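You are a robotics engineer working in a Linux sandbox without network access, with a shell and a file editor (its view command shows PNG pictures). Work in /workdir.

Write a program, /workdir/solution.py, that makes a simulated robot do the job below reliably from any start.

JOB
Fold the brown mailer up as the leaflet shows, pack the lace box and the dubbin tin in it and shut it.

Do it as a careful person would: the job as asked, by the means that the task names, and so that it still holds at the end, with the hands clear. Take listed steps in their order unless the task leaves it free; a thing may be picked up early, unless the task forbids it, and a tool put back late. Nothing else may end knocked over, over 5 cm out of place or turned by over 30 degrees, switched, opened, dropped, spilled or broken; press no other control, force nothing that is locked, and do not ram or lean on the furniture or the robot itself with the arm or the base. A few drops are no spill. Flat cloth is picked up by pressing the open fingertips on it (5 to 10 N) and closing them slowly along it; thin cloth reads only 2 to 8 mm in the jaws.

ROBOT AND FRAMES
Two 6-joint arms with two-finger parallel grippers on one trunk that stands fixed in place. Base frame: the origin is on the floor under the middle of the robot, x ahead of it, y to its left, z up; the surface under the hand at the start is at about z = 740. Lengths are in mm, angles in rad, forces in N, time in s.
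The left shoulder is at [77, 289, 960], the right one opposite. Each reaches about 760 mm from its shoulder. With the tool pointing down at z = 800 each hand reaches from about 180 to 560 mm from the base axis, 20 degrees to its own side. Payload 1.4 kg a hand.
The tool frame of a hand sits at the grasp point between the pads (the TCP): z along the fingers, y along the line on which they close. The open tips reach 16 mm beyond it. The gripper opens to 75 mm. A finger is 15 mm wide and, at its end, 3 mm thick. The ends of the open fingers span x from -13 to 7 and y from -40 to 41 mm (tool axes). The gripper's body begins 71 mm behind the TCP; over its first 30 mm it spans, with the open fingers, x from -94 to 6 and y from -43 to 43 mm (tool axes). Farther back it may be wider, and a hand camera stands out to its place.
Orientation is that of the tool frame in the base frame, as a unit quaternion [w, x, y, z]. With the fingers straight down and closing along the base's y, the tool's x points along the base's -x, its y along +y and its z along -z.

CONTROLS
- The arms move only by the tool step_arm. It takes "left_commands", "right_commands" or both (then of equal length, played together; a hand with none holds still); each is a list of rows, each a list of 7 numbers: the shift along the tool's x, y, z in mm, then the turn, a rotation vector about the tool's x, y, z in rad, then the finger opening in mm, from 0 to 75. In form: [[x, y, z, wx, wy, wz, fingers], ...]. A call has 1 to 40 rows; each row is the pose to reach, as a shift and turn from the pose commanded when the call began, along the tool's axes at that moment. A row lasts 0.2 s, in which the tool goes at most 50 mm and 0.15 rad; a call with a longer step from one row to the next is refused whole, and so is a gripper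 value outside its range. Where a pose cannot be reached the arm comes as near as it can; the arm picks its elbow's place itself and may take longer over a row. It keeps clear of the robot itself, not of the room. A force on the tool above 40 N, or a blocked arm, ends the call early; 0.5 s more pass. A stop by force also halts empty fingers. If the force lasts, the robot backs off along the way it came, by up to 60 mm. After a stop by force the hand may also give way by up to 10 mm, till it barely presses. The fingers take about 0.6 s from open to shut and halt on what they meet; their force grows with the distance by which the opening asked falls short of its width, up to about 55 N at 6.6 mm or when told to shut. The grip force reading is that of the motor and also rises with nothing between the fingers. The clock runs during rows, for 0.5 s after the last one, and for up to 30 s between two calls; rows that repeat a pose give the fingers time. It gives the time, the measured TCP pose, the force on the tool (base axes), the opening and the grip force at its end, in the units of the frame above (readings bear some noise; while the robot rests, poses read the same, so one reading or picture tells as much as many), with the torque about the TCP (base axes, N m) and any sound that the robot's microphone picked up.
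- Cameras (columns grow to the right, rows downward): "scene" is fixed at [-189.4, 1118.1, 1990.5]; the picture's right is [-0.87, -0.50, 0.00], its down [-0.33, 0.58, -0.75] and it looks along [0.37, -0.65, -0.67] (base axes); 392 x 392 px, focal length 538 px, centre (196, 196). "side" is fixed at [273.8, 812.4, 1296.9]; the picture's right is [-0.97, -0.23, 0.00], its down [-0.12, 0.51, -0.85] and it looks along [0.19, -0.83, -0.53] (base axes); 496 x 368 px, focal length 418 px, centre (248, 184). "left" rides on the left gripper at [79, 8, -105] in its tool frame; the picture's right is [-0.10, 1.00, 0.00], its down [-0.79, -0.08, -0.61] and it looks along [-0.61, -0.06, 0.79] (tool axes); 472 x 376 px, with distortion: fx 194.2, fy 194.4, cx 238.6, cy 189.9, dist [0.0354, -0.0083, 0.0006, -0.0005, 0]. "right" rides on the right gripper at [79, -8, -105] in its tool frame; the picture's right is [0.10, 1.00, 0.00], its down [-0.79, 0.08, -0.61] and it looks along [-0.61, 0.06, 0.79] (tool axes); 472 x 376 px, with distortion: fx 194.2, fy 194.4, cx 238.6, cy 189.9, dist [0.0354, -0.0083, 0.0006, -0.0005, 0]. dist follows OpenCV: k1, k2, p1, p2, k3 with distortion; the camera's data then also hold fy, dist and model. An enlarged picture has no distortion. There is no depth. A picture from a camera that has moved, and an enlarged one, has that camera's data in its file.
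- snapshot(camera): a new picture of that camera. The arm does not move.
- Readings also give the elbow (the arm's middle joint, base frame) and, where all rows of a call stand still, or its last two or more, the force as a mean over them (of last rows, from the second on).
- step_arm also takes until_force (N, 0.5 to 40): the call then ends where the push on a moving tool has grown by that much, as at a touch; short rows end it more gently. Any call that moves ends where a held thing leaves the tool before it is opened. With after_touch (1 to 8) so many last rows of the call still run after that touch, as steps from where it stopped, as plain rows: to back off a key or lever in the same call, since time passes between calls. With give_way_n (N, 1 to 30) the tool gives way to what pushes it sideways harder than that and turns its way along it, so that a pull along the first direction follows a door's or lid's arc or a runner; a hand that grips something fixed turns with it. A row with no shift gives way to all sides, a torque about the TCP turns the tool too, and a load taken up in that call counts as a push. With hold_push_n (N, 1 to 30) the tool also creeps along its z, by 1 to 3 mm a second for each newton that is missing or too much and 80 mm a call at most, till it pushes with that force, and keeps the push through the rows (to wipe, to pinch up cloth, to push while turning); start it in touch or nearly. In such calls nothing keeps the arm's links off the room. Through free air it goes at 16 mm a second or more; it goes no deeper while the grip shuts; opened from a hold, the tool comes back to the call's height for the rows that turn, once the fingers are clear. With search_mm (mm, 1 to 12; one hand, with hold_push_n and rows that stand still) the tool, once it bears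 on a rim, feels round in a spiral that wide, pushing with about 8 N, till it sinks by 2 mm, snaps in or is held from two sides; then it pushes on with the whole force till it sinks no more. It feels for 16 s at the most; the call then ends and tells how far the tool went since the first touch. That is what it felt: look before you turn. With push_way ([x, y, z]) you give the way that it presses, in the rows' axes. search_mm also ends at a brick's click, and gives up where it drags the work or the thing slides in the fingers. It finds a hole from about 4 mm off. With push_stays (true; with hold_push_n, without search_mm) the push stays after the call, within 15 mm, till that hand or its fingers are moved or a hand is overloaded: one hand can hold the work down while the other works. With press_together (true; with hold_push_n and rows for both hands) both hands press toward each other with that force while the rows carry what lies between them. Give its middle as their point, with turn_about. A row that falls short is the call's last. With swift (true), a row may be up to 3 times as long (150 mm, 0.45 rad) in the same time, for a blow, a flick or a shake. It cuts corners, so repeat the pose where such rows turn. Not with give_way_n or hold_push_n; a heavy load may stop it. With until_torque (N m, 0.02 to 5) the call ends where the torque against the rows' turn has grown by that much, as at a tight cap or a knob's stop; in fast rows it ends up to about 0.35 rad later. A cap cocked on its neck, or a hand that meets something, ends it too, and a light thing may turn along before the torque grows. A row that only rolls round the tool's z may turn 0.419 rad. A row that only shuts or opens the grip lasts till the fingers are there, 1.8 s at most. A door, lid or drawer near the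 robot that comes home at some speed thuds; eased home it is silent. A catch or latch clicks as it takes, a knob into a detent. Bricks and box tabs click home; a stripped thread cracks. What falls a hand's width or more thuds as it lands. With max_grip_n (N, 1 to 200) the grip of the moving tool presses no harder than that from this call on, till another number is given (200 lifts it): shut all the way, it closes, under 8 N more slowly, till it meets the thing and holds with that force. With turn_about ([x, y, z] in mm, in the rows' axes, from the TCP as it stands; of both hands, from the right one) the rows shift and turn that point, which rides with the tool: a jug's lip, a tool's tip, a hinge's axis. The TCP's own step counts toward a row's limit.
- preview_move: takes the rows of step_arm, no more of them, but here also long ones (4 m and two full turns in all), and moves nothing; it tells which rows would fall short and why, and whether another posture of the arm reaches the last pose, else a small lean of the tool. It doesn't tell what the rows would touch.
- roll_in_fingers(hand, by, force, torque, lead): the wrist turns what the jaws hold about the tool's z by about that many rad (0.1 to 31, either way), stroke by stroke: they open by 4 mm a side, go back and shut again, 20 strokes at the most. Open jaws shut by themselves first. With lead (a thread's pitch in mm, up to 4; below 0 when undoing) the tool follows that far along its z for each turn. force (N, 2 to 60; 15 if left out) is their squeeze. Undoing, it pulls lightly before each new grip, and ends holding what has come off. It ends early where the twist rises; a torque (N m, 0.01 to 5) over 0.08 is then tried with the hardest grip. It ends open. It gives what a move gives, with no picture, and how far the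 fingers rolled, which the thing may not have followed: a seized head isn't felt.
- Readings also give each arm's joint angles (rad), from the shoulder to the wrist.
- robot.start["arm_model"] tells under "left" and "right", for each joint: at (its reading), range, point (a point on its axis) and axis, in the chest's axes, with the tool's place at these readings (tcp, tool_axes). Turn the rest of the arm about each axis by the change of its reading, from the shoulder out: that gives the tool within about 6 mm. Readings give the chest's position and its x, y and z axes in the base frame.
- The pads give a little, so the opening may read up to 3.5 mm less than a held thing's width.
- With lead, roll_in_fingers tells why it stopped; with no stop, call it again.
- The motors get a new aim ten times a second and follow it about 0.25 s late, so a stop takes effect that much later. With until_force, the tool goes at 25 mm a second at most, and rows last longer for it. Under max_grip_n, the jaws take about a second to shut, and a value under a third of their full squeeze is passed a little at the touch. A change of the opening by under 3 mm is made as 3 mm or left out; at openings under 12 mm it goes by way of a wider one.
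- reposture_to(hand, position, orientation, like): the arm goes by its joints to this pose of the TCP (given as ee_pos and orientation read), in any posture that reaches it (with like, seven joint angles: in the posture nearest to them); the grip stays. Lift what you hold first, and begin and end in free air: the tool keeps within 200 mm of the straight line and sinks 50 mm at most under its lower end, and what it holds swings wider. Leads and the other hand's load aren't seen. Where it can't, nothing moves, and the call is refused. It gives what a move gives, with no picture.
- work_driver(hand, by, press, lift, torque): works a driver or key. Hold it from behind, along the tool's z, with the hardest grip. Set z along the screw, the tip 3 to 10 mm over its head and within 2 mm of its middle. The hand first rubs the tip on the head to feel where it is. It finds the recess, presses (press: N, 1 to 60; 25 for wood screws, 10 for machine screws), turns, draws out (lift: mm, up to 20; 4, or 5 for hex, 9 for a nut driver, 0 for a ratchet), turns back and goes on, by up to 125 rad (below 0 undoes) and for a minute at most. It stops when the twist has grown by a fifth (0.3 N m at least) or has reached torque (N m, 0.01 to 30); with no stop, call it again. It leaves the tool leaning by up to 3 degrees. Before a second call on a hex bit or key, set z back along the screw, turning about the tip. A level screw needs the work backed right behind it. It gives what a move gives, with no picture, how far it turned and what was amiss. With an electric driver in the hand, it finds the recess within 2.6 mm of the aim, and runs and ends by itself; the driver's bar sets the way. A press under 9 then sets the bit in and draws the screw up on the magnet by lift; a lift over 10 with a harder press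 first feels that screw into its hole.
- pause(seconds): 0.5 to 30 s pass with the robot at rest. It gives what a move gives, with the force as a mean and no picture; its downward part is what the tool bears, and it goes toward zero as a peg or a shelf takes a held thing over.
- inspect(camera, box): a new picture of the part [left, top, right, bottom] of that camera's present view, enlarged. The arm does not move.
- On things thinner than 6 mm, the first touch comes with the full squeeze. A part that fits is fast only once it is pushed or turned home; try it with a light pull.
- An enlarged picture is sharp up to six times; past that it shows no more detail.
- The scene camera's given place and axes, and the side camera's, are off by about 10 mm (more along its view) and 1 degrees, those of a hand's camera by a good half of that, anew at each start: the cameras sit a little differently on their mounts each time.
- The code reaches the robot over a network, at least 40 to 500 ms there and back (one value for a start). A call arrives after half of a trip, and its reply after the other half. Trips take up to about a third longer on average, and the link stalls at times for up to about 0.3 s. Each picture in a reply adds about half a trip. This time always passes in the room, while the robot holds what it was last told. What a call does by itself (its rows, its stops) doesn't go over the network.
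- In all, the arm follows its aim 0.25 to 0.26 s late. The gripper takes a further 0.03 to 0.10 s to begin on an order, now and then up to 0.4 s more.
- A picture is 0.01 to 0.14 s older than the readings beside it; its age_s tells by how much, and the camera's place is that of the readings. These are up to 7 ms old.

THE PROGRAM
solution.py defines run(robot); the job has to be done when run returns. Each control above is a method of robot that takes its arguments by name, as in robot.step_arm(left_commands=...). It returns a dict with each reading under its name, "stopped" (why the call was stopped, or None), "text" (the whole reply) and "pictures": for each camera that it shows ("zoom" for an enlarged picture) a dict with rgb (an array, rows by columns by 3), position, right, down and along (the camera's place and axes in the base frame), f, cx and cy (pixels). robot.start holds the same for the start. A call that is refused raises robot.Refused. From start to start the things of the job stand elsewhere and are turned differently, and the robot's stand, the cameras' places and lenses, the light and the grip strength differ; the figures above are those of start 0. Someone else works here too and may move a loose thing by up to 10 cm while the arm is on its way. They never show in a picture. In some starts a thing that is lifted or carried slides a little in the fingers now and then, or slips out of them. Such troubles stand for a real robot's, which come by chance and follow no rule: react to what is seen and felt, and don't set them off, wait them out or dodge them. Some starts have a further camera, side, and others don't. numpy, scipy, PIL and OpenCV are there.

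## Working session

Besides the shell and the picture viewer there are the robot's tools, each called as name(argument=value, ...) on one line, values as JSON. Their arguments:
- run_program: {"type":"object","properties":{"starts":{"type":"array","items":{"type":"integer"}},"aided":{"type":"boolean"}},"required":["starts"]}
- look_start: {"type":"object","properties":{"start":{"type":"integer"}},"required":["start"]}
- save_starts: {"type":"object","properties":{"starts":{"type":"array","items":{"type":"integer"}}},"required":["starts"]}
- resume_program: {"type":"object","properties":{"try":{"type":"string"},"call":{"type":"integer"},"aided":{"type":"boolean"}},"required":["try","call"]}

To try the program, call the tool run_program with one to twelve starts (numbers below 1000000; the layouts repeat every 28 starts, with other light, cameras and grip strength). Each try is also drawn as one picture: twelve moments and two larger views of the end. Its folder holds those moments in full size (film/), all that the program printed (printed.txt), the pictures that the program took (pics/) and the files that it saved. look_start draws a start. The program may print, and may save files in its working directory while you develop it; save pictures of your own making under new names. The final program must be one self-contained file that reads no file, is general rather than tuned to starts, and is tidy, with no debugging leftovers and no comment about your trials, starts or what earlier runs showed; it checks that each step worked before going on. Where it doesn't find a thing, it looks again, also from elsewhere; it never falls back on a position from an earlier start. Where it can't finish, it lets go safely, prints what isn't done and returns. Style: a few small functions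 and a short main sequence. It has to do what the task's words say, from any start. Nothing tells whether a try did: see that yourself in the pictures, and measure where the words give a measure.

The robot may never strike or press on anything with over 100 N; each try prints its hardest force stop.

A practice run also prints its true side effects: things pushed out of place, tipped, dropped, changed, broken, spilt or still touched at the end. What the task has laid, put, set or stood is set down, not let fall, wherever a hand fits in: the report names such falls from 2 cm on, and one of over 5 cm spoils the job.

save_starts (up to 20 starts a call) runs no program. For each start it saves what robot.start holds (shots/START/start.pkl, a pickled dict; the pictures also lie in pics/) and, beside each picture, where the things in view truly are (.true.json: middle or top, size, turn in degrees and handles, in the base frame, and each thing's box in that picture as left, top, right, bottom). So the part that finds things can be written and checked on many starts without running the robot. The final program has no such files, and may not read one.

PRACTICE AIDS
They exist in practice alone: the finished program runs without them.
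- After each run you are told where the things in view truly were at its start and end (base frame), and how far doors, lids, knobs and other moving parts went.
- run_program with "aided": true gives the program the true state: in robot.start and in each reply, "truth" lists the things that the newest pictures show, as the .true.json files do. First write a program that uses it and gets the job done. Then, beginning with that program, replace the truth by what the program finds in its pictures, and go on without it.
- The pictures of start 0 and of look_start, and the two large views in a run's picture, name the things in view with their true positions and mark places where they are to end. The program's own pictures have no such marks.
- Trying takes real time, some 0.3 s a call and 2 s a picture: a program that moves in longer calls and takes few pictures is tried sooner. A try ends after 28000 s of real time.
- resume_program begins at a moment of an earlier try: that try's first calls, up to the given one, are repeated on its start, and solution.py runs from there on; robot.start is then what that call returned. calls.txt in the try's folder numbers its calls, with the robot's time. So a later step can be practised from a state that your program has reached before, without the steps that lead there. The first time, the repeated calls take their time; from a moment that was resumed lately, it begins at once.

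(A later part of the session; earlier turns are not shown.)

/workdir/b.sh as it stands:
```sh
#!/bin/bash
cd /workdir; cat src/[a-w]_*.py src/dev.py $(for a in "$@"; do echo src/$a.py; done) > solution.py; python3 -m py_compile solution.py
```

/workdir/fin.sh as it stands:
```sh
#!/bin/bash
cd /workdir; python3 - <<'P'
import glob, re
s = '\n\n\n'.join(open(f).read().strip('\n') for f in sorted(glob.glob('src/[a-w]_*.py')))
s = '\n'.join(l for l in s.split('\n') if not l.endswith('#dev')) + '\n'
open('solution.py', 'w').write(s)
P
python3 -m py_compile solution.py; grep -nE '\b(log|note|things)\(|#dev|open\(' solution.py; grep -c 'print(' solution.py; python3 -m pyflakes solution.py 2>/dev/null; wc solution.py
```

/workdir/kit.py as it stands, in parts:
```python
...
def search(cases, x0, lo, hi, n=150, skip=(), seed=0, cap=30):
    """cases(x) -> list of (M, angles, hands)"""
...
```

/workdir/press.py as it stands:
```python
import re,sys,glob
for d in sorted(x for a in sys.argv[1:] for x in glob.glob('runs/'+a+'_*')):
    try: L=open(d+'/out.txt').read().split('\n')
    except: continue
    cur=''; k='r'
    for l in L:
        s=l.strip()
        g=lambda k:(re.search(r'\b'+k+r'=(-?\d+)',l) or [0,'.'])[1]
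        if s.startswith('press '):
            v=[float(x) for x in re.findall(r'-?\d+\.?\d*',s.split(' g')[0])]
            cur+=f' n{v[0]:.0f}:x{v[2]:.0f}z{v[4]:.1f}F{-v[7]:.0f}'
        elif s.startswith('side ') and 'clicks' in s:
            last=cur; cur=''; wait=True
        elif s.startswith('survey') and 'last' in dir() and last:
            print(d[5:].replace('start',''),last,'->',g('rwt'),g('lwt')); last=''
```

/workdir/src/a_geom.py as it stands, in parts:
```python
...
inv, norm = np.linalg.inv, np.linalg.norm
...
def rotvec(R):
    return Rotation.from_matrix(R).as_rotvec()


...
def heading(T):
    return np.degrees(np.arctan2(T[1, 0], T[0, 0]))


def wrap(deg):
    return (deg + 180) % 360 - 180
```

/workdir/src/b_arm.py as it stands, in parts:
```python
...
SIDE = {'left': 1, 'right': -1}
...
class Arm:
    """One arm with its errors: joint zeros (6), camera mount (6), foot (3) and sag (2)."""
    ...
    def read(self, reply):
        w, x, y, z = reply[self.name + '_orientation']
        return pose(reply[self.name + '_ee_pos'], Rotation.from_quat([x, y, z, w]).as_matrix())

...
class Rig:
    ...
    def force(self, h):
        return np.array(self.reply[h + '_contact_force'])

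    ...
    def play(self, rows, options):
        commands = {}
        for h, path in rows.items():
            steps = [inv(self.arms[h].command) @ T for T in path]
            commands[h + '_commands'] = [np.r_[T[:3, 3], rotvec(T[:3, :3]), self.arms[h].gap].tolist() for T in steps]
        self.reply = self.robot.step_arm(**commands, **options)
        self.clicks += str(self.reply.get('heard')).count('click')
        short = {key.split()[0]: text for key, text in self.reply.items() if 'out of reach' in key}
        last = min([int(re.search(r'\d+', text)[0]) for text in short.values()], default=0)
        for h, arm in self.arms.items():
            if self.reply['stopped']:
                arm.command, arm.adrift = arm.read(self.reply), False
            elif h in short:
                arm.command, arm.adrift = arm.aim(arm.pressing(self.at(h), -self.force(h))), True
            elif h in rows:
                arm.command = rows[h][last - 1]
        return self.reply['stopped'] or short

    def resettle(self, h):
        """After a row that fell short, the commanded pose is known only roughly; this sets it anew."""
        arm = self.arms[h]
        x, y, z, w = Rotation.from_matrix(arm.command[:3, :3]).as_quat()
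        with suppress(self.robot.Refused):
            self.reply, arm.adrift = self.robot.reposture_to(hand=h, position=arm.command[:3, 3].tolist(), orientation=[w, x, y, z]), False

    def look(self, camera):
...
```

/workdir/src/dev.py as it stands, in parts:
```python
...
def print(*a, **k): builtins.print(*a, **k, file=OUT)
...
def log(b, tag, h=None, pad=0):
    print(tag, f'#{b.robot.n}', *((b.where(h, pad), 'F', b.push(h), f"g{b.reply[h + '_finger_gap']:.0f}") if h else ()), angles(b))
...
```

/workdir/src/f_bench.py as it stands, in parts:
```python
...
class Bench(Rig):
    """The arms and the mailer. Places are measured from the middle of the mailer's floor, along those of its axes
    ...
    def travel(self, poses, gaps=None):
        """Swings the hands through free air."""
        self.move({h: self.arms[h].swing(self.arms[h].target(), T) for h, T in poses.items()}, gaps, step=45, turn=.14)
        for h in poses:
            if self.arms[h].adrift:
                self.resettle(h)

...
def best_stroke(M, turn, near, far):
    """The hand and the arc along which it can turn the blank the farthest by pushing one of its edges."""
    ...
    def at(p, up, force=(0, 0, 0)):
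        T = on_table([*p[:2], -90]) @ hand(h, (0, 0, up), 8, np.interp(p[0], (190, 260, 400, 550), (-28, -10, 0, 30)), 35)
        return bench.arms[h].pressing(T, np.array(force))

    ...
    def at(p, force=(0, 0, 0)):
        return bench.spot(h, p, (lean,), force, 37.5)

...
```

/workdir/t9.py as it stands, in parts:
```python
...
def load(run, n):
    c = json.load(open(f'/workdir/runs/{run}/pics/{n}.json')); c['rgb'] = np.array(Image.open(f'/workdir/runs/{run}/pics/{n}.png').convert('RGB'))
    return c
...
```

```bash
cd /workdir; mkdir -p old/src_082 && cp src/*.py old/src_082/; python3 sides.py 082; python3 press.py 082 | cut -c1-140; grep -H -A1 'STOP' runs/082_*/out.txt | grep -v 'held thing' | cut -c1-130 | grep -A1 STOP; grep -h 'entry\|shape' runs/082_*/out.txt | cut -c1-90 | sed 's/np.int64//g'
```

```text
082_100 r  a18:17/65 a36:32/65 a54:55/60 seen18(t19) up[24,4,65] roll[55,99] p70 2 
082_100 l  a18:18/64 a36:34/65 a54:53/62 seen18(t17) up[22,6,63] roll[57,99] p70 2 
082_101 r  a18:12/61 a36:31/62 a54:58/53 seen17(t20) up[24,4,69] roll[53,99] p70 2 
082_101 l  a18:18/64 a36:35/65 a54:52/65 seen10(t12) a18:33/49 seen15(t14) up[20,6,63] roll[58,98] p70 2 
082_108 r  a18:18/65 a36:33/65 a54:55/61 seen17(t18) up[24,5,64] roll[55,98] p76 2 
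082_108 l  a18:20/64 a36:35/65 a54:51/66 seen13(t12) up[19,5,63] roll[59,98] p72 2 
082_12 r  a18:18/63 a36:33/65 a54:56/60 seen14(t17) up[24,6,63] roll[58,99] p72 2 
082_12 l  a18:18/61 a36:35/64 a54:51/65 seen11(t12) up[17,5,64] roll[57,99] p71 2 
082_14 r  a18:18/64 a36:32/65 a54:57/59 seen20(t16) up[22,8,62] roll[58,98] p74 2 
082_14 l  a18:17/64 a36:33/64 a54:50/66 seen10(t12) a18:34/48 seen14(t13) up[18,5,64] roll[58,99] p70 2 
082_29 r  a18:17/65 a36:34/66 a54:56/60 seen18(t18) up[23,5,64] roll[57,99] p70 2 
082_29 l  a18:16/64 a36:31/65 a54:49/66 seen10(t11) a18:32/48 seen15(t13) up[18,5,64] roll[60,98] p70 2 
082_31 r  a18:17/64 a36:33/65 a54:49/66 seen9(t12) a18:35/45 seen12(t13) up[17,5,65] roll[57,98] p76 2 
082_31 l  a18:17/63 a36:34/64 a54:55/60 seen15(t15) up[21,5,65] roll[54,99] p71 2 
082_38 r  a18:15/64 a36:31/64 a54:49/65 seen9(t11) a18:31/46 seen13(t13) up[17,5,65] roll[59,99] p77 2 
082_38 l  a18:17/62 a36:35/63 a54:52/65 seen13(t13) up[19,5,64] roll[56,99] p71 2 
082_44 r  a18:16/65 a36:32/64 a54:57/58 seen16(t14) up[19,8,66] roll[53,99] p70 2 
082_44 l  a18:17/65 a36:33/66 a54:56/61 seen16(t15) up[20,6,64] roll[56,99] p70 2 
082_45 r  a18:12/62 a36:29/62 a54:47/63 seen8(t11) a18:17/49 seen12(t13) up[15,4,71] roll[53,98] p70 2 
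082_45 l  a18:16/64 a36:32/65 a54:49/66 seen11(t11) up[17,5,64] roll[57,99] p74 2 
082_50 r  a18:17/63 a36:35/63 a54:54/60 seen17(t16) up[23,6,63] roll[58,99] p70 2 
082_50 l  a18:17/64 a36:32/65 a54:51/66 seen11(t12) up[18,5,64] roll[57,99] p70 2 
082_7 r  a18:16/64 a36:33/65 a54:49/66 seen9(t11) a18:32/47 seen12(t13) up[17,5,64] roll[59,99] p71 2 
082_7 l  a18:18/62 a36:35/63 a54:51/64 seen12(t12) up[18,5,64] roll[58,99] p70 2 
082_100  n0:x76z61.3F1 n10:x78z56.8F7 n20:x78z55.3F14 n25:x78z55.5F16 n29:x78z55.0F23 -> 94 .
082_100  n0:x76z61.0F1 n10:x77z57.4F8 n20:x78z55.5F13 n25:x78z54.8F19 n29:x79z54.4F20 n33:x79z53.7F24 -> 94 94
082_101  n0:x71z61.3F1 n10:x73z54.8F7 n20:x74z55.3F14 n25:x72z54.9F19 n29:x72z54.2F21 n33:x72z53.1F26 -> 94 .
082_101  n0:x76z60.2F2 n10:x78z56.0F5 n20:x78z55.6F13 n25:x78z55.2F14 n29:x78z54.1F19 n33:x78z54.4F22 -> 94 95
082_108  n0:x75z61.9F1 n10:x79z55.9F4 n20:x78z55.8F14 n25:x78z55.6F16 n29:x78z54.7F25 -> 95 .
082_108  n0:x77z61.8F0 n10:x78z57.8F7 n20:x80z56.4F15 n25:x79z56.1F20 n29:x79z55.9F22 -> 95 95
082_12  n0:x76z61.9F1 n10:x79z56.1F5 n20:x79z56.1F15 n25:x79z55.0F16 n29:x79z54.7F20 n33:x79z54.8F26 -> 95 .
082_12  n0:x76z60.5F1 n10:x78z57.8F8 n20:x77z57.8F14 n25:x78z55.2F16 n29:x78z55.3F18 n33:x78z54.8F22 -> 94 95
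082_14  n0:x75z61.0F1 n10:x77z56.6F6 n20:x78z56.4F14 n25:x77z56.3F20 n29:x78z55.6F22 -> 95 .
082_14  n0:x77z61.2F2 n10:x78z57.6F8 n20:x78z57.2F15 n25:x78z56.0F18 n29:x78z55.8F23 -> 94 94
082_29  n0:x76z60.2F0 n10:x77z56.7F7 n20:x77z56.1F14 n25:x77z54.9F16 n29:x78z54.9F21 -> 95 .
082_29  n0:x76z60.8F0 n10:x77z57.2F8 n20:x78z56.7F13 n25:x78z55.7F20 n29:x79z55.4F23 -> 95 94
082_31  n0:x76z61.2F1 n10:x78z55.9F6 n20:x78z55.3F13 n25:x78z54.3F16 n29:x78z54.2F22 -> 95 .
082_31  n0:x76z60.5F0 n10:x78z57.2F8 n20:x77z56.5F15 n25:x77z56.1F19 n29:x77z55.5F23 -> 95 94
082_38  n0:x77z60.0F0 n10:x79z55.2F7 n20:x79z54.3F14 n25:x79z54.1F19 n29:x79z54.3F22 -> 95 .
082_38  n0:x76z61.4F1 n10:x78z57.1F6 n20:x78z56.5F14 n25:x78z54.6F19 n29:x78z55.7F23 -> 95 94
082_44  n0:x77z61.5F1 n10:x79z56.7F6 n20:x78z56.0F15 n25:x78z55.5F16 n29:x78z55.6F22 -> 95 .
082_44  n0:x76z60.1F0 n10:x78z55.8F5 n20:x78z55.4F15 n25:x79z55.1F16 n29:x79z54.1F21 -> 94 94
082_45  n0:x69z60.7F0 n10:x72z54.9F6 n20:x72z54.4F14 n25:x71z54.2F19 n29:x72z53.8F23 -> 94 .
082_45  n0:x78z58.8F0 n10:x78z56.6F9 n20:x78z55.6F14 n25:x78z54.4F18 n29:x78z55.0F22 -> 94 95
082_50  n0:x76z62.0F1 n10:x79z56.1F6 n20:x78z55.9F14 n25:x79z54.7F17 n29:x79z54.0F19 n33:x79z54.4F24 -> 95 .
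082_50  n0:x77z61.4F0 n10:x78z58.3F9 n20:x78z57.1F14 n25:x78z55.8F19 n29:x78z56.6F21 n33:x77z56.8F25 -> 95 95
082_7  n0:x78z60.7F1 n10:x78z56.8F7 n20:x79z56.6F14 n25:x78z54.7F17 n29:x79z55.4F20 n33:x79z54.4F24 -> 95 .
082_7  n0:x75z61.9F0 n10:x77z57.2F8 n20:x78z56.3F13 n25:x78z57.0F19 n29:x78z55.6F19 n33:x78z55.5F25 -> 94 95
runs/082_start101/out.txt:STOP 79 stopped in row 20 (right hand): the force on the tool passed its limit at 40 N (the readings are
runs/082_start101/out.txt-   blank 0.84 [380. -32.] -48.00000000000001
--
runs/082_start45/out.txt:STOP 79 stopped in row 18 (right hand): the force on the tool passed its limit at 40 N (the readings are 
runs/082_start45/out.txt-   blank 0.84 [384. -32.] -48.00000000000001
entry 105 #317 [243.6 -10.4  -1.8] F [-3.2  1.7 -4.6] g0 M[367.0, -20.0, 741.0],-91.0,t0 b
   shape rolled [(53336), (62094), (67084), (71885)]
entry 105 #386 [242.1 -11.2  -0. ] F [-4.6  2.2 -6.4] g0 M[368.0, -21.0, 741.0],-91.0,t0 b
   shape rolled [(45891), (55116), (59260), (64026)]
entry 106 #323 [231.6   3.6  -2. ] F [-6.3  2.4 -8.1] g0 M[382.0, -8.0, 741.0],-90.0,t0 bw
   shape rolled [(43086), (51781), (57911), (62611)]
entry 108 #409 [243.4 -12.9   1.7] F [-0.4 -0.  -1.4] g0 M[382.0, -8.0, 741.0],-90.0,t0 bw
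   shape rolled [(41111), (45754), (51526), (56010)]
entry 106 #328 [241.7 -11.1  -0.5] F [-0.5  0.  -1.2] g0 M[376.0, -14.0, 741.0],-90.0,t0 b
   shape rolled [(51540), (58950), (63505), (68053)]
entry 108 #393 [241.8 -11.   -1.9] F [-1.6  0.2 -0.3] g0 M[377.0, -16.0, 741.0],-91.0,t0 b
   shape rolled [(42734), (50797), (55084), (59633)]
entry 108 #315 [242.  -11.2  -0.4] F [ 0.1  0.9 -0.3] g0 M[380.0, -10.0, 741.0],-90.0,t0 b
   shape rolled [(48566), (53439), (59676), (64024)]
entry 108 #380 [241.5 -10.1   0.4] F [-0.1  0.1 -1. ] g0 M[380.0, -14.0, 741.0],-90.0,t0 b
   shape rolled [(41863), (47625), (54192), (58738)]
entry 103 #312 [241.3 -10.   -2.7] F [ 0.2  0.8 -0.2] g0 M[378.0, -12.0, 741.0],-90.0,t0 b
   shape rolled [(46021), (51510), (57777), (62085)]
entry 108 #384 [242.7 -10.7  -1.5] F [-1.3  1.9 -3.3] g0 M[378.0, -14.0, 741.0],-91.0,t0 b
   shape rolled [(39502), (45516), (51528), (55956)]
entry 105 #320 [243.9 -11.   -0.9] F [-1.5  0.9 -3.2] g0 M[368.0, 0.0, 741.0],-88.0,t0 bw=
   shape rolled [(47854), (55800), (61322), (66283)]
entry 108 #395 [243.6  -9.3  -1.5] F [-0.8  1.3 -2.3] g0 M[368.0, -4.0, 741.0],-88.0,t0 bw
   shape rolled [(43050), (49934), (55088), (59780)]
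entry 108 #315 [241.3 -10.6  -1.3] F [-0.2 -0.2 -0.4] g0 M[376.0, 7.0, 741.0],-90.0,t0 bw=
   shape rolled [(47366), (52991), (58304), (62503)]
entry 108 #382 [242.9 -10.2  -0.7] F [-2.9  1.8 -5. ] g0 M[376.0, 2.0, 741.0],-91.0,t0 bw=
   shape rolled [(38727), (46133), (52122), (56624)]
entry 108 #314 [242.6 -10.3  -3. ] F [0.7 0.4 0.2] g0 M[360.0, -16.0, 741.0],-91.0,t0 bw=9
   shape rolled [(50925), (57628), (63292), (67998)]
entry 108 #379 [241.8  -9.6  -0.8] F [ 0.4 -1.2 -2. ] g0 M[361.0, -22.0, 741.0],-92.0,t0 b
   shape rolled [(42795), (50509), (55632), (60355)]
entry 108 #338 [242.6 -10.2  -1.9] F [-1.6  0.5 -1.6] g0 M[365.0, -23.0, 741.0],-91.0,t0 b
   shape rolled [(51574), (56555), (63461), (68352)]
entry 108 #402 [241.3 -10.9   0.1] F [-4.1  1.3 -6.6] g0 M[366.0, -25.0, 741.0],-91.0,t0 b
   shape rolled [(42400), (48878), (55052), (60010)]
entry 108 #347 [231.8   5.5  -1.4] F [ -7.5   3.  -10.4] g0 M[382.0, -9.0, 741.0],-90.0,t0
   shape rolled [(44761), (54739), (59645), (64114)]
entry 108 #421 [244.  -11.6  -2.2] F [-0.   0.5 -0.7] g0 M[383.0, -10.0, 741.0],-90.0,t0 b
   shape rolled [(38278), (44289), (49369), (53885)]
entry 107 #321 [242.2 -11.8  -2.1] F [ 0.4  0.5 -1.8] g0 M[387.0, 0.0, 741.0],-89.0,t0 bw=
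   shape rolled [(43468), (48371), (55165), (59452)]
entry 108 #385 [242.7 -10.2  -0.1] F [-0.5  0.  -1.1] g0 M[386.0, -4.0, 741.0],-90.0,t0 bw
   shape rolled [(37700), (42720), (48748), (52911)]
entry 108 #320 [244.1  -8.8  -1.5] F [-0.1 -0.4 -0. ] g0 M[365.0, 20.0, 741.0],-88.0,t0 bw
   shape rolled [(51099), (57327), (62712), (67304)]
entry 108 #391 [241.7  -8.2  -1.3] F [ 0.4 -0.9 -0.1] g0 M[366.0, 12.0, 741.0],-89.0,t0 bw
   shape rolled [(41308), (49621), (54848), (59662)]
```

```bash
cd /workdir; grep -c reposture runs/0[678]*/calls.txt | grep -v ':0' | head -20; cat > drift.py <<'E'
"""measured minus commanded TCP pose (tool axes) in free air, between stops"""
exec(open('/workdir/kit.py').read())
import sys
for run in sorted(sum([glob.glob(f'/workdir/runs/{a}*') for a in sys.argv[1:]], [])):
    try: d = pickle.load(open(run + '/log.pkl', 'rb'))
    except: continue
    arms = {}
    for h in SIDE: a = arms[h] = Arm.__new__(Arm); vars(a).update(d['arms'][h])
    seg = {h: [] for h in SIDE}; start = 'start'
    def flush():
        o = ''
        for h in SIDE:
            if seg[h]:
                v = np.median(seg[h], 0); o += f' {h[0]}({len(seg[h])}) {v[:3]} {v[3:]}'
            seg[h] = []
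        if o: print(run[-12:], start, o)
    for e in d['log']:
        r = e['r']
        if e['name'] == 'reposture_to': flush(); start = f"repost{e['n']}"
        if 'cmd' not in e: continue
        if r['stopped']: flush(); start = f"{'F' if 'force on' in r['stopped'] else 'H'}{re.search(r'[(](.)', r['stopped'])[1] if '(' in r['stopped'] else ''}{e['n']}"; continue
        for h in SIDE:
            T = arms[h].read(r)
            if T[2, 3] > 850 and norm(r[h + '_contact_force']) < 2.5:
                D = inv(e['cmd'][h]) @ T; seg[h].append(np.r_[D[:3, 3], np.degrees(rotvec(D[:3, :3]))])
    flush()
E
python3 drift.py 082_start45 082_start101 082_start7 076_start29 076_start44 076_start33 076_start25 071_start1 | cut -c1-170
```

```text
runs/063_start16/calls.txt:1
runs/064_start3/calls.txt:1
/071_start10 start  l(162) [ 0.5 -0.5  0.4] [ 0.1 -0.1 -0.1] r(301) [ 0.2 -0.   0.6] [ 0.2 -0.1  0.1]
/071_start11 start  l(123) [ 0.5  0.8 -0.6] [-0.1  0.1  0.2] r(131) [-0.4  0.7 -0.3] [-0.2 -0.1  0.2]
/071_start11 Fl468  l(53) [ 0.4 -0.2 -0.5] [-0.1  0.1  0. ] r(41) [ 0.1 -0.1  1. ] [ 0.2 -0.1  0.1]
/071_start11 Hl682  l(42) [ 0.6 -1.3 -1.8] [-0.1  0.2 -0.7] r(105) [ 0.7 -0.4  0.1] [0.8 0.1 0.3]
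/071_start12 start  l(154) [-0.3 -0.5  0.3] [ 0.2  0.  -0.1] r(280) [-0.2 -0.4  0.3] [ 0.2 -0.3 -0.1]
/071_start13 start  l(23) [-1.2  1.2 -0.5] [ 0.1 -0.3  0.5] r(18) [ 0.4 -0.4  2.7] [-0.1  0.1  0.2]
/071_start13 Hr47  l(9) [ 0.9 -0.1  0.3] [ 0.2 -0.1  0.1] r(1) [-1.5 -0.5  1.1] [ 0.1 -0.1 -0.2]
/071_start13 Hr59  l(159) [-0.4  0.5 -0. ] [ 0.2 -0.1  0. ] r(222) [ 0.1 -0.6  0.2] [ 0.  -0.2 -0.1]
/071_start14 start  l(112) [-0.4 -0.3  1.1] [0.2 0.  0.1] r(190) [ 0.4  0.4 -0.2] [-0.1 -0.1 -0.1]
/071_start18 start  l(165) [-0.4 -0.6 -0.5] [ 0.1  0.  -0.1] r(202) [-0.3 -0.3  0.5] [ 0.1 -0.1  0.1]
/071_start18 Hr621  l(4) [1.2 2.1 2.3] [-1.   0.2 -0.2] r(36) [-0.4 -0.7  1.8] [ 0.1  0.4 -0.3]
/071_start19 start  l(91) [-0.5 -1.2  0.9] [ 0.1 -0.1  0.1] r(102) [ 0.6 -0.5 -0.2] [ 0.1 -0.2  0.1]
/071_start19 Fl328  l(12) [-0.   1.2 -1. ] [-1.5 -0.6 -0.3] r(5) [0.4 0.2 2.6] [-0.6 -0.1  0.2]
/071_start19 Fr404  l(52) [-0.8  0.5  1.1] [-0.2 -0.1  0. ] r(85) [ 0.8 -1.  -1.1] [1.1 0.1 0.2]
/076_start25 start  l(169) [-1.1  0.6 -0.5] [ 0.  -0.1 -0.1] r(196) [ 0.1 -0.3  0.6] [-0.1 -0.2  0.1]
/076_start25 Hr610  l(2) [0.9 1.1 2.8] [-0.8  0.  -0.1] r(3) [0.5 1.8 1.1] [-0.7 -0.1 -0.4]
/076_start29 start  l(87) [-1.2 -0.4 -0.3] [ 0.2 -0.1 -0. ] r(118) [-0.  0.  1.] [ 0.2 -0.1 -0. ]
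/076_start29 Fr321  l(65) [ 0.3 -0.2  0.2] [-0.6 -0.  -0.1] r(97) [ 0.7 -0.8  4.1] [1.3 0.2 0.2]
/076_start33 start  l(161) [ 0.1 -0.6  0.8] [ 0.1  0.1 -0. ] r(169) [-0.2 -0.5  0.6] [ 0.   0.1 -0.1]
/076_start33 Fl611  l(32) [ 0.4  0.2 -1.6] [-1.   0.1  0. ] r(9) [ 0.2 -0.6  2.1] [-0.9 -0.   0.4]
/076_start33 Hl723  l(40) [-0.9  0.1  1.3] [ 0.1  0.  -0.3] r(90) [ 1.7 -2.1  0.5] [1.  0.3 0. ]
/076_start33 Hr902  l(2) [ 0.9 -0.9  1.3] [ 0.1  0.1 -0.3] r(20) [ 1.3 -0.3  2.2] [ 0.2 -0.2  0.1]
/076_start44 start  l(96) [-0.1  0.1  1. ] [0.2 0.1 0.1] r(107) [-0.1 -0.6  1. ] [ 0.  -0.3  0.2]
/076_start44 Fr317  l(66) [1.1 1.8 0.1] [-0.8 -0.1 -0.2] r(93) [-1.5  0.3  4.9] [ 1.2  0.1 -0.1]
082_start101 start  l(36) [-0.4 -2.6  0.8] [ 0.2 -0.1 -0.1] r(33) [-0.8  0.8  0.3] [ 0.1  0.  -0.1]
082_start101 Fr79  l(97) [ 0.7 -0.4 -1. ] [-0.6 -0.2 -0.1] r(86) [-6.2 -0.1  9.7] [-2.1 -2.8 -0.6]
082_start101 Hl480  l(55) [-0.3 -0.7 -0.2] [-0.2 -0.   0. ] r(88) [ 1.1 -2.5  0.1] [ 0.7 -0.   0.2]
/082_start45 start  l(36) [ 1.8 -1.3  0.2] [ 0.1 -0.2 -0. ] r(32) [ 0.1 -0.4  0.4] [-0.   0.  -0.2]
/082_start45 Fr79  l(146) [ 1.  -0.2  0.1] [-0.7 -0.3 -0.2] r(184) [-5.7  1.1  8.3] [-2.2 -3.4 -0.8]
/082_start45 Hr673  l(2) [2.  2.1 2.4] [-0.9  0.1 -0.3] r(3) [0.4 0.8 1.9] [-0.2  0.1 -0.4]
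s/082_start7 start  l(153) [-0.3 -0.2  0.1] [-0.  -0.2 -0. ] r(203) [ 0.3 -0.7 -0.2] [ 0.  -0.1  0.1]
```

```bash
cd /workdir; python3 drift.py 063_start16 064_start3 | cut -c1-170; grep -B2 -A2 reposture runs/063_start16/calls.txt runs/064_start3/calls.txt; python3 - <<'E'
import pickle, numpy as np
np.set_printoptions(precision=2, suppress=True, linewidth=200)
for run in ('063_start16','064_start3'):
    L=pickle.load(open(f'/workdir/runs/{run}/log.pkl','rb'))['log']
    for i,e in enumerate(L):
        if e['name']=='reposture_to':
            for v in L[i-1:i+2]:
                r=v['r']
                if 'left_ee_pos' in r: print(run,v['n'],v['name'],r['left_ee_pos'],r['right_ee_pos'],np.array(r['left_joint angles']),np.array(r['right_joint angles']), r['right_finger_gap'], r['left_finger_gap'])
            print({k:v for k,v in e['r'].items() if k not in ('truth',) and not k.startswith(('left','right','chest'))})
E
grep -n 'travel(' src/[h-i]*.py; sed -n 1,153p src/i_pack.py
```

```text
/063_start16 start  l(4) [-0.3  0.7  1.6] [-0.3  0.1  0.2] r(1) [-1.2  1.8 -0.1] [0.2 0.1 0.2]
s/064_start3 start  l(78) [ 0.1 -0.1  0.2] [ 0.1 -0.1  0.2] r(59) [-1.1  0.4 -0.2] [-0.2 -0.1  0.1]
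s/064_start3 repost217  l(20) [ 1.3 -0.3  1.9] [0.1 0.1 0.2] r(15) [-1.2 -0.2 -0.3] [0.  0.  0.5]
runs/063_start16/calls.txt-110 53.9 s step_arm
runs/063_start16/calls.txt-111 55.6 s step_arm
runs/063_start16/calls.txt:112 57.0 s reposture_to
--
runs/064_start3/calls.txt-215 411.3 s snapshot
runs/064_start3/calls.txt-216 413.8 s step_arm
runs/064_start3/calls.txt:217 414.7 s reposture_to
runs/064_start3/calls.txt-218 416.8 s step_arm
runs/064_start3/calls.txt-219 420.5 s step_arm
063_start16 5 step_arm [322.3, 381.2, 936.8] [185.6, -302.2, 798.3] [-0.26  0.17  0.    1.81  1.15  1.57 -0.26] [ 0.   -0.14  0.    2.75  0.52  1.44 -0.61] 0.0 75.0
063_start16 6 reposture_to [322.3, 381.3, 936.7] [302.0, -303.6, 800.5] [-0.26  0.17  0.    1.81  1.15  1.57 -0.26] [-0.    0.27  0.    2.29  0.58  1.44 -0.62] 0.0 75.0
{'stopped': None, 'time': 57.0}
064_start3 216 step_arm [366.4, 301.8, 918.2] [300.2, 84.1, 862.7] [-0.14  0.43  0.    1.59  1.26  1.22 -0.41] [1.02 0.7  0.   1.32 0.99 1.83 1.23] 45.1 0.0
064_start3 217 reposture_to [366.5, 301.7, 918.5] [301.6, 84.2, 862.3] [-0.14  0.43  0.    1.59  1.26  1.23 -0.41] [1.02 0.7  0.   1.32 0.99 1.83 1.23] 45.1 0.0
064_start3 218 step_arm [366.6, 301.7, 918.6] [299.0, 75.4, 800.5] [-0.14  0.43  0.    1.59  1.26  1.23 -0.41] [1.01 0.76 0.   1.49 0.78 1.83 1.23] 45.1 0.0
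{'stopped': None, 'time': 414.7}
src/h_lid.py:30:    bench.travel({h: jaws(190, -12)[0]}, {h: 56})
src/h_lid.py:49:    bench.travel({h: grip(OPEN, 12, 75)}, {h: 56})
src/h_lid.py:66:        bench.travel({h: bench.spot(h, (125, 0, 80), tilt)}, {h: 0})
src/h_lid.py:79:    bench.travel({h: bench.spot(h, way[0], (55, 7))}, {h: 0})
src/h_lid.py:87:    bench.travel({h: bench.spot(h, lid_point(OPEN, 92, -30, 150), (55, 8))}, {h: 0})
src/h_lid.py:94:    bench.travel({h: bench.spot(h, (180, 0, 215), (15,))})
src/h_lid.py:104:    bench.travel({h: way[0] for h, way in ways.items()}, dict.fromkeys(SIDE, 0))
src/h_lid.py:118:    bench.travel({h: above(jaws(25, 50)[0], 20)}, {h: 75})
src/i_pack.py:10:        bench.travel({h: on_table([400, 0, -90]) @ hand(h, *view)}, {h: 75})
src/i_pack.py:70:        bench.travel({h: above(T, 70)}, {h: 75})
# ---------------------------------------------------------------- packing

SEARCH = [((360, -60, 200), 0, 15, 0), ((280, -50, 210), 0, 0, -50), ((440, -50, 250), 0, 15, 50), ((150, -70, 220), 0, 0, 0), ((360, -50, 210), 0, 0, 0)]


def find_item(bench, item):
    """Looks for the item from one place after another."""
    h = item['hand']
    for view in SEARCH:
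        bench.travel({h: on_table([400, 0, -90]) @ hand(h, *view)}, {h: 75})
        c = bench.look(h)
        X = see_item(c, bench.eye(c), item)
        if X is not None:
            return X
    raise Failed(f'the {item["name"]} is not to be seen')


def grasp_pose(bench, item, X):
    """The easiest grasp of the item, if there is one. In and beside the folded mailer the camera is on the outside."""
    def ease(T):
        return min(arm.ease(T), arm.ease(above(T, 60)), .4) - .03 * abs(arm.solve(T)[0][5])

    arm, out = bench.arms[item['hand']], abs(apply(inv(bench.M), X[:3, 3])[0])
    grasps = [X @ pose((0, 0, 4), rz(turn) @ DOWN) for turn in item['turns']]
    if bench.angles and out < 190:
        return max(grasps, key=lambda T: T[1, 0] * arm.s) @ pose(R=ry(-35 * (out > 90)))
    T = max(grasps, key=ease)
    return T if ease(T) > .06 else None


def draw_in(bench, item, X):
    """Slides an item that lies too near or too far for a grasp."""
    def at(p, up, force=(0, 0, 0)):
        x, y = p - (60, 300 * SIDE[h])
        tip = np.interp(np.hypot(x, y), (170, 330, 480, 620), (-18, 0, 18, 42))
        return bench.arms[h].pressing(on_table([*p, np.degrees(np.arctan2(y, x)) - 90]) @ hand(h, (0, 0, 14 + up), 0, tip, 20), np.array(force))

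    h, start = item['hand'], X[:2, 3]
    drag(bench, h, at, start, start + 140 * (item['waits'] - start) / norm(item['waits'] - start), 6)


def holds(bench, item):
    return 12 < bench.gap(item['hand']) < item['width'] + 7


def take(bench, item, T, gap):
    """Comes down over the item and closes on it; tells whether it is held."""
    h = item['hand']
    if bench.lead(h, [(above(T, up), gap) for up in (25, 0)], 2):
        bench.move({}, {h: 0}, rest=7, max_grip_n=item['squeeze'])
        return holds(bench, item)


def let_go(bench, item, height):
    h = item['hand']
    bench.move({}, {h: item['width'] + 14}, rest=3, max_grip_n=200)
    T = bench.arms[h].target()
    bench.move({h: [above(T, 10), above(T, TABLE + height - T[2, 3])]}, step=20)


def pick(bench, item, X):
    """Takes the item off the table, looking again from just above it."""
    h = item['hand']
    for _ in tries(8, f'the {item["name"]} could not be picked up'):
        T = grasp_pose(bench, item, X)
        if T is None:
            draw_in(bench, item, X)
            X = find_item(bench, item)
            continue
        bench.travel({h: above(T, 70)}, {h: 75})
        X = see_item(*bench.views((h,))[0], item)
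        note(bench, f'pick {T[:2, 3]} {None if X is None else (X[:2, 3], round(heading(X)))} ' + things(bench))  #dev
        X = find_item(bench, item) if X is None else X
        T = grasp_pose(bench, item, X)
        if T is not None and norm((T - bench.at(h))[:2, 3]) < 22 and abs(heading(inv(T) @ bench.at(h))) < 35:
            if take(bench, item, T, 75):
                return bench.move({h: above(bench.arms[h].target(), 13)}, step=7)
            let_go(bench, item, 75)


def clear_away(bench, item):
    """Sets the item down to one side, unless it is there already; gives its pose there."""
    h = item['hand']
    for _ in tries(5, f'the {item["name"]} could not be moved out of the way'):
        X = find_item(bench, item)
        if abs(X[1, 3]) > 420:
            return X
        pick(bench, item, X)
        R = bench.arms[h].target()[:3, :3]
        T = pose((*item['waits'], TABLE + 4), rz(45 * SIDE[h]) @ R if R[2, 2] > -.9 else DOWN)
        if not bench.move({h: above(T, 13)}, step=20) and holds(bench, item):
            bench.move({h: above(T, -1)}, step=5, rest=1)
        let_go(bench, item, 65)


def over_box(bench, item, x, z):
    """A place on the item's way into the mailer; it passes in front of the lid's wing."""
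    return bench.spot(item['hand'], (x, np.interp(z, (35, 85), (item['y'], -19)), z), (0, 0, 90))


def carry_over(bench, item):
    """Carries the held item over the side wall; gives how far off the middle of the pads it sits, or None if it is lost."""
    h = item['hand']
    if bench.move({h: [over_box(bench, item, 260, 13), over_box(bench, item, 215, 85)]}, step=20, rest=1) or not holds(bench, item):
        return None
    X = see_item(*bench.views((h,))[0], item, bench.at(h)[2, 3] - 4, .3)
    seat = 0 if X is None else np.clip(apply(inv(bench.at(h)), X[:3, 3])[0], -30, 30)
    log(bench, f'seat {seat} {X is None} ' + things(bench), h)  #dev
    if bench.move({h: over_box(bench, item, item['way'][0] - seat, 85)}, rest=1) or not holds(bench, item):
        return None
    bench.measure((h,))
    bench.lead(h, [(over_box(bench, item, item['way'][0] - seat, z), 0) for z in (70, 32)], 2, 8)
    return seat


def set_in(bench, item, seat):
    """Lowers the held item to the mailer's floor, at its place there."""
    h = item['hand']
    bench.lead(h, [(over_box(bench, item, x - seat, 11), 0) for x in item['way']], 1.5, 8)
    bench.move({h: above(bench.arms[h].target(), -8)}, step=4, rest=1)


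def look_inside(bench, item):
    """The item's pose in the mailer's frame, if it lies in the mailer."""
    h = item['hand']
    bench.move({h: [bench.spot(h, (15, -22, 172), (12, 10, 90)), bench.spot(h, (15, -8, 172), (12, 10))]}, {h: 75})
    X = see_item(*bench.measure((h,))[0], item, TABLE + CARD, .3)
    log(bench, f'inside {None if X is None else (apply(inv(bench.M), X[:3, 3]), round(heading(inv(bench.M) @ X)))} ' + things(bench))  #dev
    bench.move({h: bench.spot(h, (200, -30, 172), (12, 10))})
    return inv(bench.M) @ X if X is not None and (abs(apply(inv(bench.M), X[:3, 3])[:2]) < [88, 55]).all() else None


def pack(bench, item):
    """Sets the item in the mailer; one that ends where the wings or the tuck must come down is set anew."""
    h, inside = item['hand'], None
    for _ in tries(6, f'the {item["name"]} is not at its place in the mailer'):
        if inside is None:
            pick(bench, item, clear_away(bench, item))
            seat = carry_over(bench, item)
        else:
            T = grasp_pose(bench, item, bench.M @ inside)
            bench.move({h: [bench.spot(h, (x, -25, 150), (12, 10, 90)) for x in (200, 40)] + [above(T, 120), above(T, 70)]}, {h: item['width'] + 14})
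            seat = 0 if take(bench, item, T, item['width'] + 14) else None
        if seat is not None:
            set_in(bench, item, seat)
        let_go(bench, item, 148)
        inside = look_inside(bench, item)
        bench.survey()
        square_up(bench)
        if inside is not None:
            corners, (low, high) = apply(inside, item['corners'])[:, :2], item['room']
            if (corners > low).all() and (corners < high).all():
                return
```

```bash
cd /workdir; grep -n -B6 -A8 'STOP 79' runs/082_start101/out.txt | cut -c1-150; python3 - <<'E'
exec(open('/workdir/kit.py').read())
d = pickle.load(open('/workdir/runs/082_start101/log.pkl', 'rb'))
b = Bench.__new__(Bench); b.arms = {}
for h in SIDE: a = b.arms[h] = Arm.__new__(Arm); vars(a).update(d['arms'][h])
b.near, b.far = d['room']; print(d['room'])
for e in d['log']:
    if 76 <= e['n'] <= 81 and 'cmd' in e:
        b.reply, b.M = e['r'], e['M']
        print(e['n'], b.M[:2, 3], round(heading(b.M)), *[(h[0], b.at(h)[:3, 3], b.at(h)[:3, 2], b.force(h)) for h in SIDE], e['r']['stopped'])
M = [e for e in d['log'] if e['n'] == 78][0]['M']
h, arc = best_stroke(M, wrap(0 - heading(M)), b.near, b.far); print(h, arc[:, :2].round())
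E
grep -h -B3 'STOP \(89\|94\|106\) ' runs/065_*/out.txt runs/071_*/out.txt | cut -c1-130; grep -l 'STOP \(89\|94\|106\) ' runs/065_*/out.txt runs/071_*/out.txt
```

```text
8-lead lag[ 1.2  0.3 -0.8] #59 [217.8 296.5  25.5] F [-1.4  1.4 -0.4] g75 M[472.0, -21.0, 741.0],-54.0,t0 
9-lead lag[ 1.2  0.3 -0.8] #60 [217.2 295.6   0.3] F [-2.   2.1 -0.2] g75 M[472.0, -21.0, 741.0],-54.0,t0 
10-   blank 0.89 [468. -12.] -52.0
11-lay [-95.9 -29.1] 53 far 732.0 near 256.0 #71 M[472.0, -21.0, 741.0],-54.0,t0 
12-   blank 0.82 [376. -32.] -48.00000000000001
13-lay [-9.7 -4.8] 47 far 732.0 near 256.0 #77 M[386.0, -43.0, 742.0],-48.0,t0 
14:STOP 79 stopped in row 20 (right hand): the force on the tool passed its limit at 40 N (the readings are from after the stop); the commanded pose i
15-   blank 0.84 [380. -32.] -48.00000000000001
16-lay [-10.9  -4.1] 47 far 732.0 near 256.0 #82 M[386.0, -44.0, 742.0],-48.0,t0 
17-   blank 0.83 [392. -36.] -20.0
18-lay [-20.6  -3. ] 21 far 732.0 near 256.0 #87 M[397.0, -45.0, 742.0],-22.0,t0 
19-   blank 0.82 [376. -36.] -20.0
20-lay [-4.6 -2.8] 21 far 732.0 near 256.0 #93 M[381.0, -45.0, 742.0],-22.0,t0 
21-   blank 0.81 [368. -36.] 0.0
22-lay [ 1.9 -4.6] 0 far 732.0 near 256.0 #98 M[376.0, -42.0, 742.0],-1.0,t0 
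(np.float64(256.0), np.float64(724.0))
78 [379.7 -35.2] -47 ('l', array([380.5, -34.1, 782.8]), array([-0. , -0.6, -0.8]), array([-0.9,  0.4,  0.5])) ('r', array([ 448.1, -208.2,  795. ]), array([ 0.2,  0.1, -1. ]), array([-1.2,  0.4,  0.9])) None
79 [379.7 -35.2] -47 ('l', array([379.3, -35.7, 744.2]), array([-0. , -0.7, -0.8]), array([-0.2, -0.4,  0.1])) ('r', array([ 442.6, -211.5,  740.5]), array([ 0.1, -0.2, -1. ]), array([-1.3, -0.2,  3. ])) stopped in row 20 (right hand): the force on the tool passed its limit at 40 N (the readings are from after the stop); the commanded pose is now the measured one
80 [379.7 -35.2] -47 ('l', array([350.2, 111.7, 869.2]), array([ 0. , -0.3, -1. ]), array([ 0.2, -1.8,  0.3])) ('r', array([ 358.4, -182.2,  867.8]), array([ 0. ,  0.3, -1. ]), array([ 1. ,  1.1, -0.2])) None
right [[ 450. -209.]
 [ 459. -205.]
 [ 467. -201.]
 [ 475. -197.]
 [ 483. -192.]
 [ 491. -186.]
 [ 498. -181.]
 [ 505. -175.]
 [ 512. -168.]
 [ 518. -162.]
 [ 524. -155.]
 [ 530. -147.]
 [ 535. -140.]
 [ 540. -132.]
 [ 545. -124.]
 [ 549. -116.]
 [ 553. -107.]
 [ 556.  -99.]
 [ 559.  -90.]]
lay [-96.7 -28.7] 53 far 724.0 near 256.0 #81 M[472.0, -21.0, 741.0],-54.0,t0 
   blank 0.85 [384. -32.] -48.00000000000001
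lay [-13.6  -7.9] 48 far 724.0 near 256.0 #87 M[389.0, -39.0, 742.0],-50.0,t0 
STOP 89 stopped in row 18 (right hand): the force on the tool passed its limit at 41 N (the readings are from after the stop); the
   blank 0.87 [384. -32.] -48.00000000000001
lay [-14.3  -7.7] 48 far 724.0 near 256.0 #92 M[389.0, -40.0, 742.0],-50.0,t0 
STOP 94 stopped in row 24 (right hand): the force on the tool passed its limit at 42 N (the readings are from after the stop); the
--
lay [ 22.5 -16.8] -15 far 656.0 near 152.0 #99 M[359.0, -21.0, 742.0],15.0,t0 
   blank 0.81 [352. -16.] 8.0
lay [ 20.7 -22.9] -7 far 656.0 near 152.0 #104 M[361.0, -14.0, 742.0],7.0,t0 
STOP 106 stopped in row 4 (left hand): the force on the tool passed its limit at 46 N (the readings are from after the stop); the 
runs/065_start17/out.txt
runs/065_start22/out.txt
```

```bash
cd /workdir; python3 - <<'E'
def sub(f, a, b):
    s = open(f).read(); assert s.count(a) == 1, (f, a, s.count(a)); open(f, 'w').write(s.replace(a, b))
B, F = 'src/b_arm.py', 'src/f_bench.py'
sub(B, "arm.command, arm.adrift = arm.read(self.reply), False", "arm.command, arm.adrift = arm.read(self.reply), True")
sub(B, '"""After a row that fell short, the commanded pose is known only roughly; this sets it anew."""', '"""After a stop or a row that fell short, the commanded pose is known only roughly; this sets it anew."""')
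sub(B, '''            self.reply, arm.adrift = self.robot.reposture_to(hand=h, position=arm.command[:3, 3].tolist(), orientation=[w, x, y, z]), False
''', '''            self.reply = self.robot.reposture_to(hand=h, position=arm.command[:3, 3].tolist(), orientation=[w, x, y, z],
                                                 like=list(self.reply[h + '_joint angles']))
            arm.adrift = False
''')
sub(F, "            if self.arms[h].adrift:\n", "            if self.arms[h].adrift and max(norm(self.force(hand)) for hand in SIDE) < 10:\n")
E
sed -i 's/max(norm(self.force(hand)) for hand in SIDE) < 10/max(map(norm, map(self.force, SIDE))) < 10/' src/f_bench.py; grep -n -A6 'def travel' src/f_bench.py
python3 - <<'E'
import pickle
L=pickle.load(open('/workdir/runs/082_start7/log.pkl','rb'))['log']; print(type(L[0]['r']['left_joint angles']), L[0]['r']['left_joint angles'], type(L[0]['r']['left_joint angles'][0]))
E
./b.sh x_all
```

```text
34:    def travel(self, poses, gaps=None):
35-        """Swings the hands through free air."""
36-        self.move({h: self.arms[h].swing(self.arms[h].target(), T) for h, T in poses.items()}, gaps, step=45, turn=.14)
37-        for h in poses:
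38-            if self.arms[h].adrift and max(map(norm, map(self.force, SIDE))) < 10:
39-                self.resettle(h)
40-
<class 'list'> [0.155, 0.365, 0.0, 1.765, 0.96, 1.316, 0.168] <class 'float'>
```

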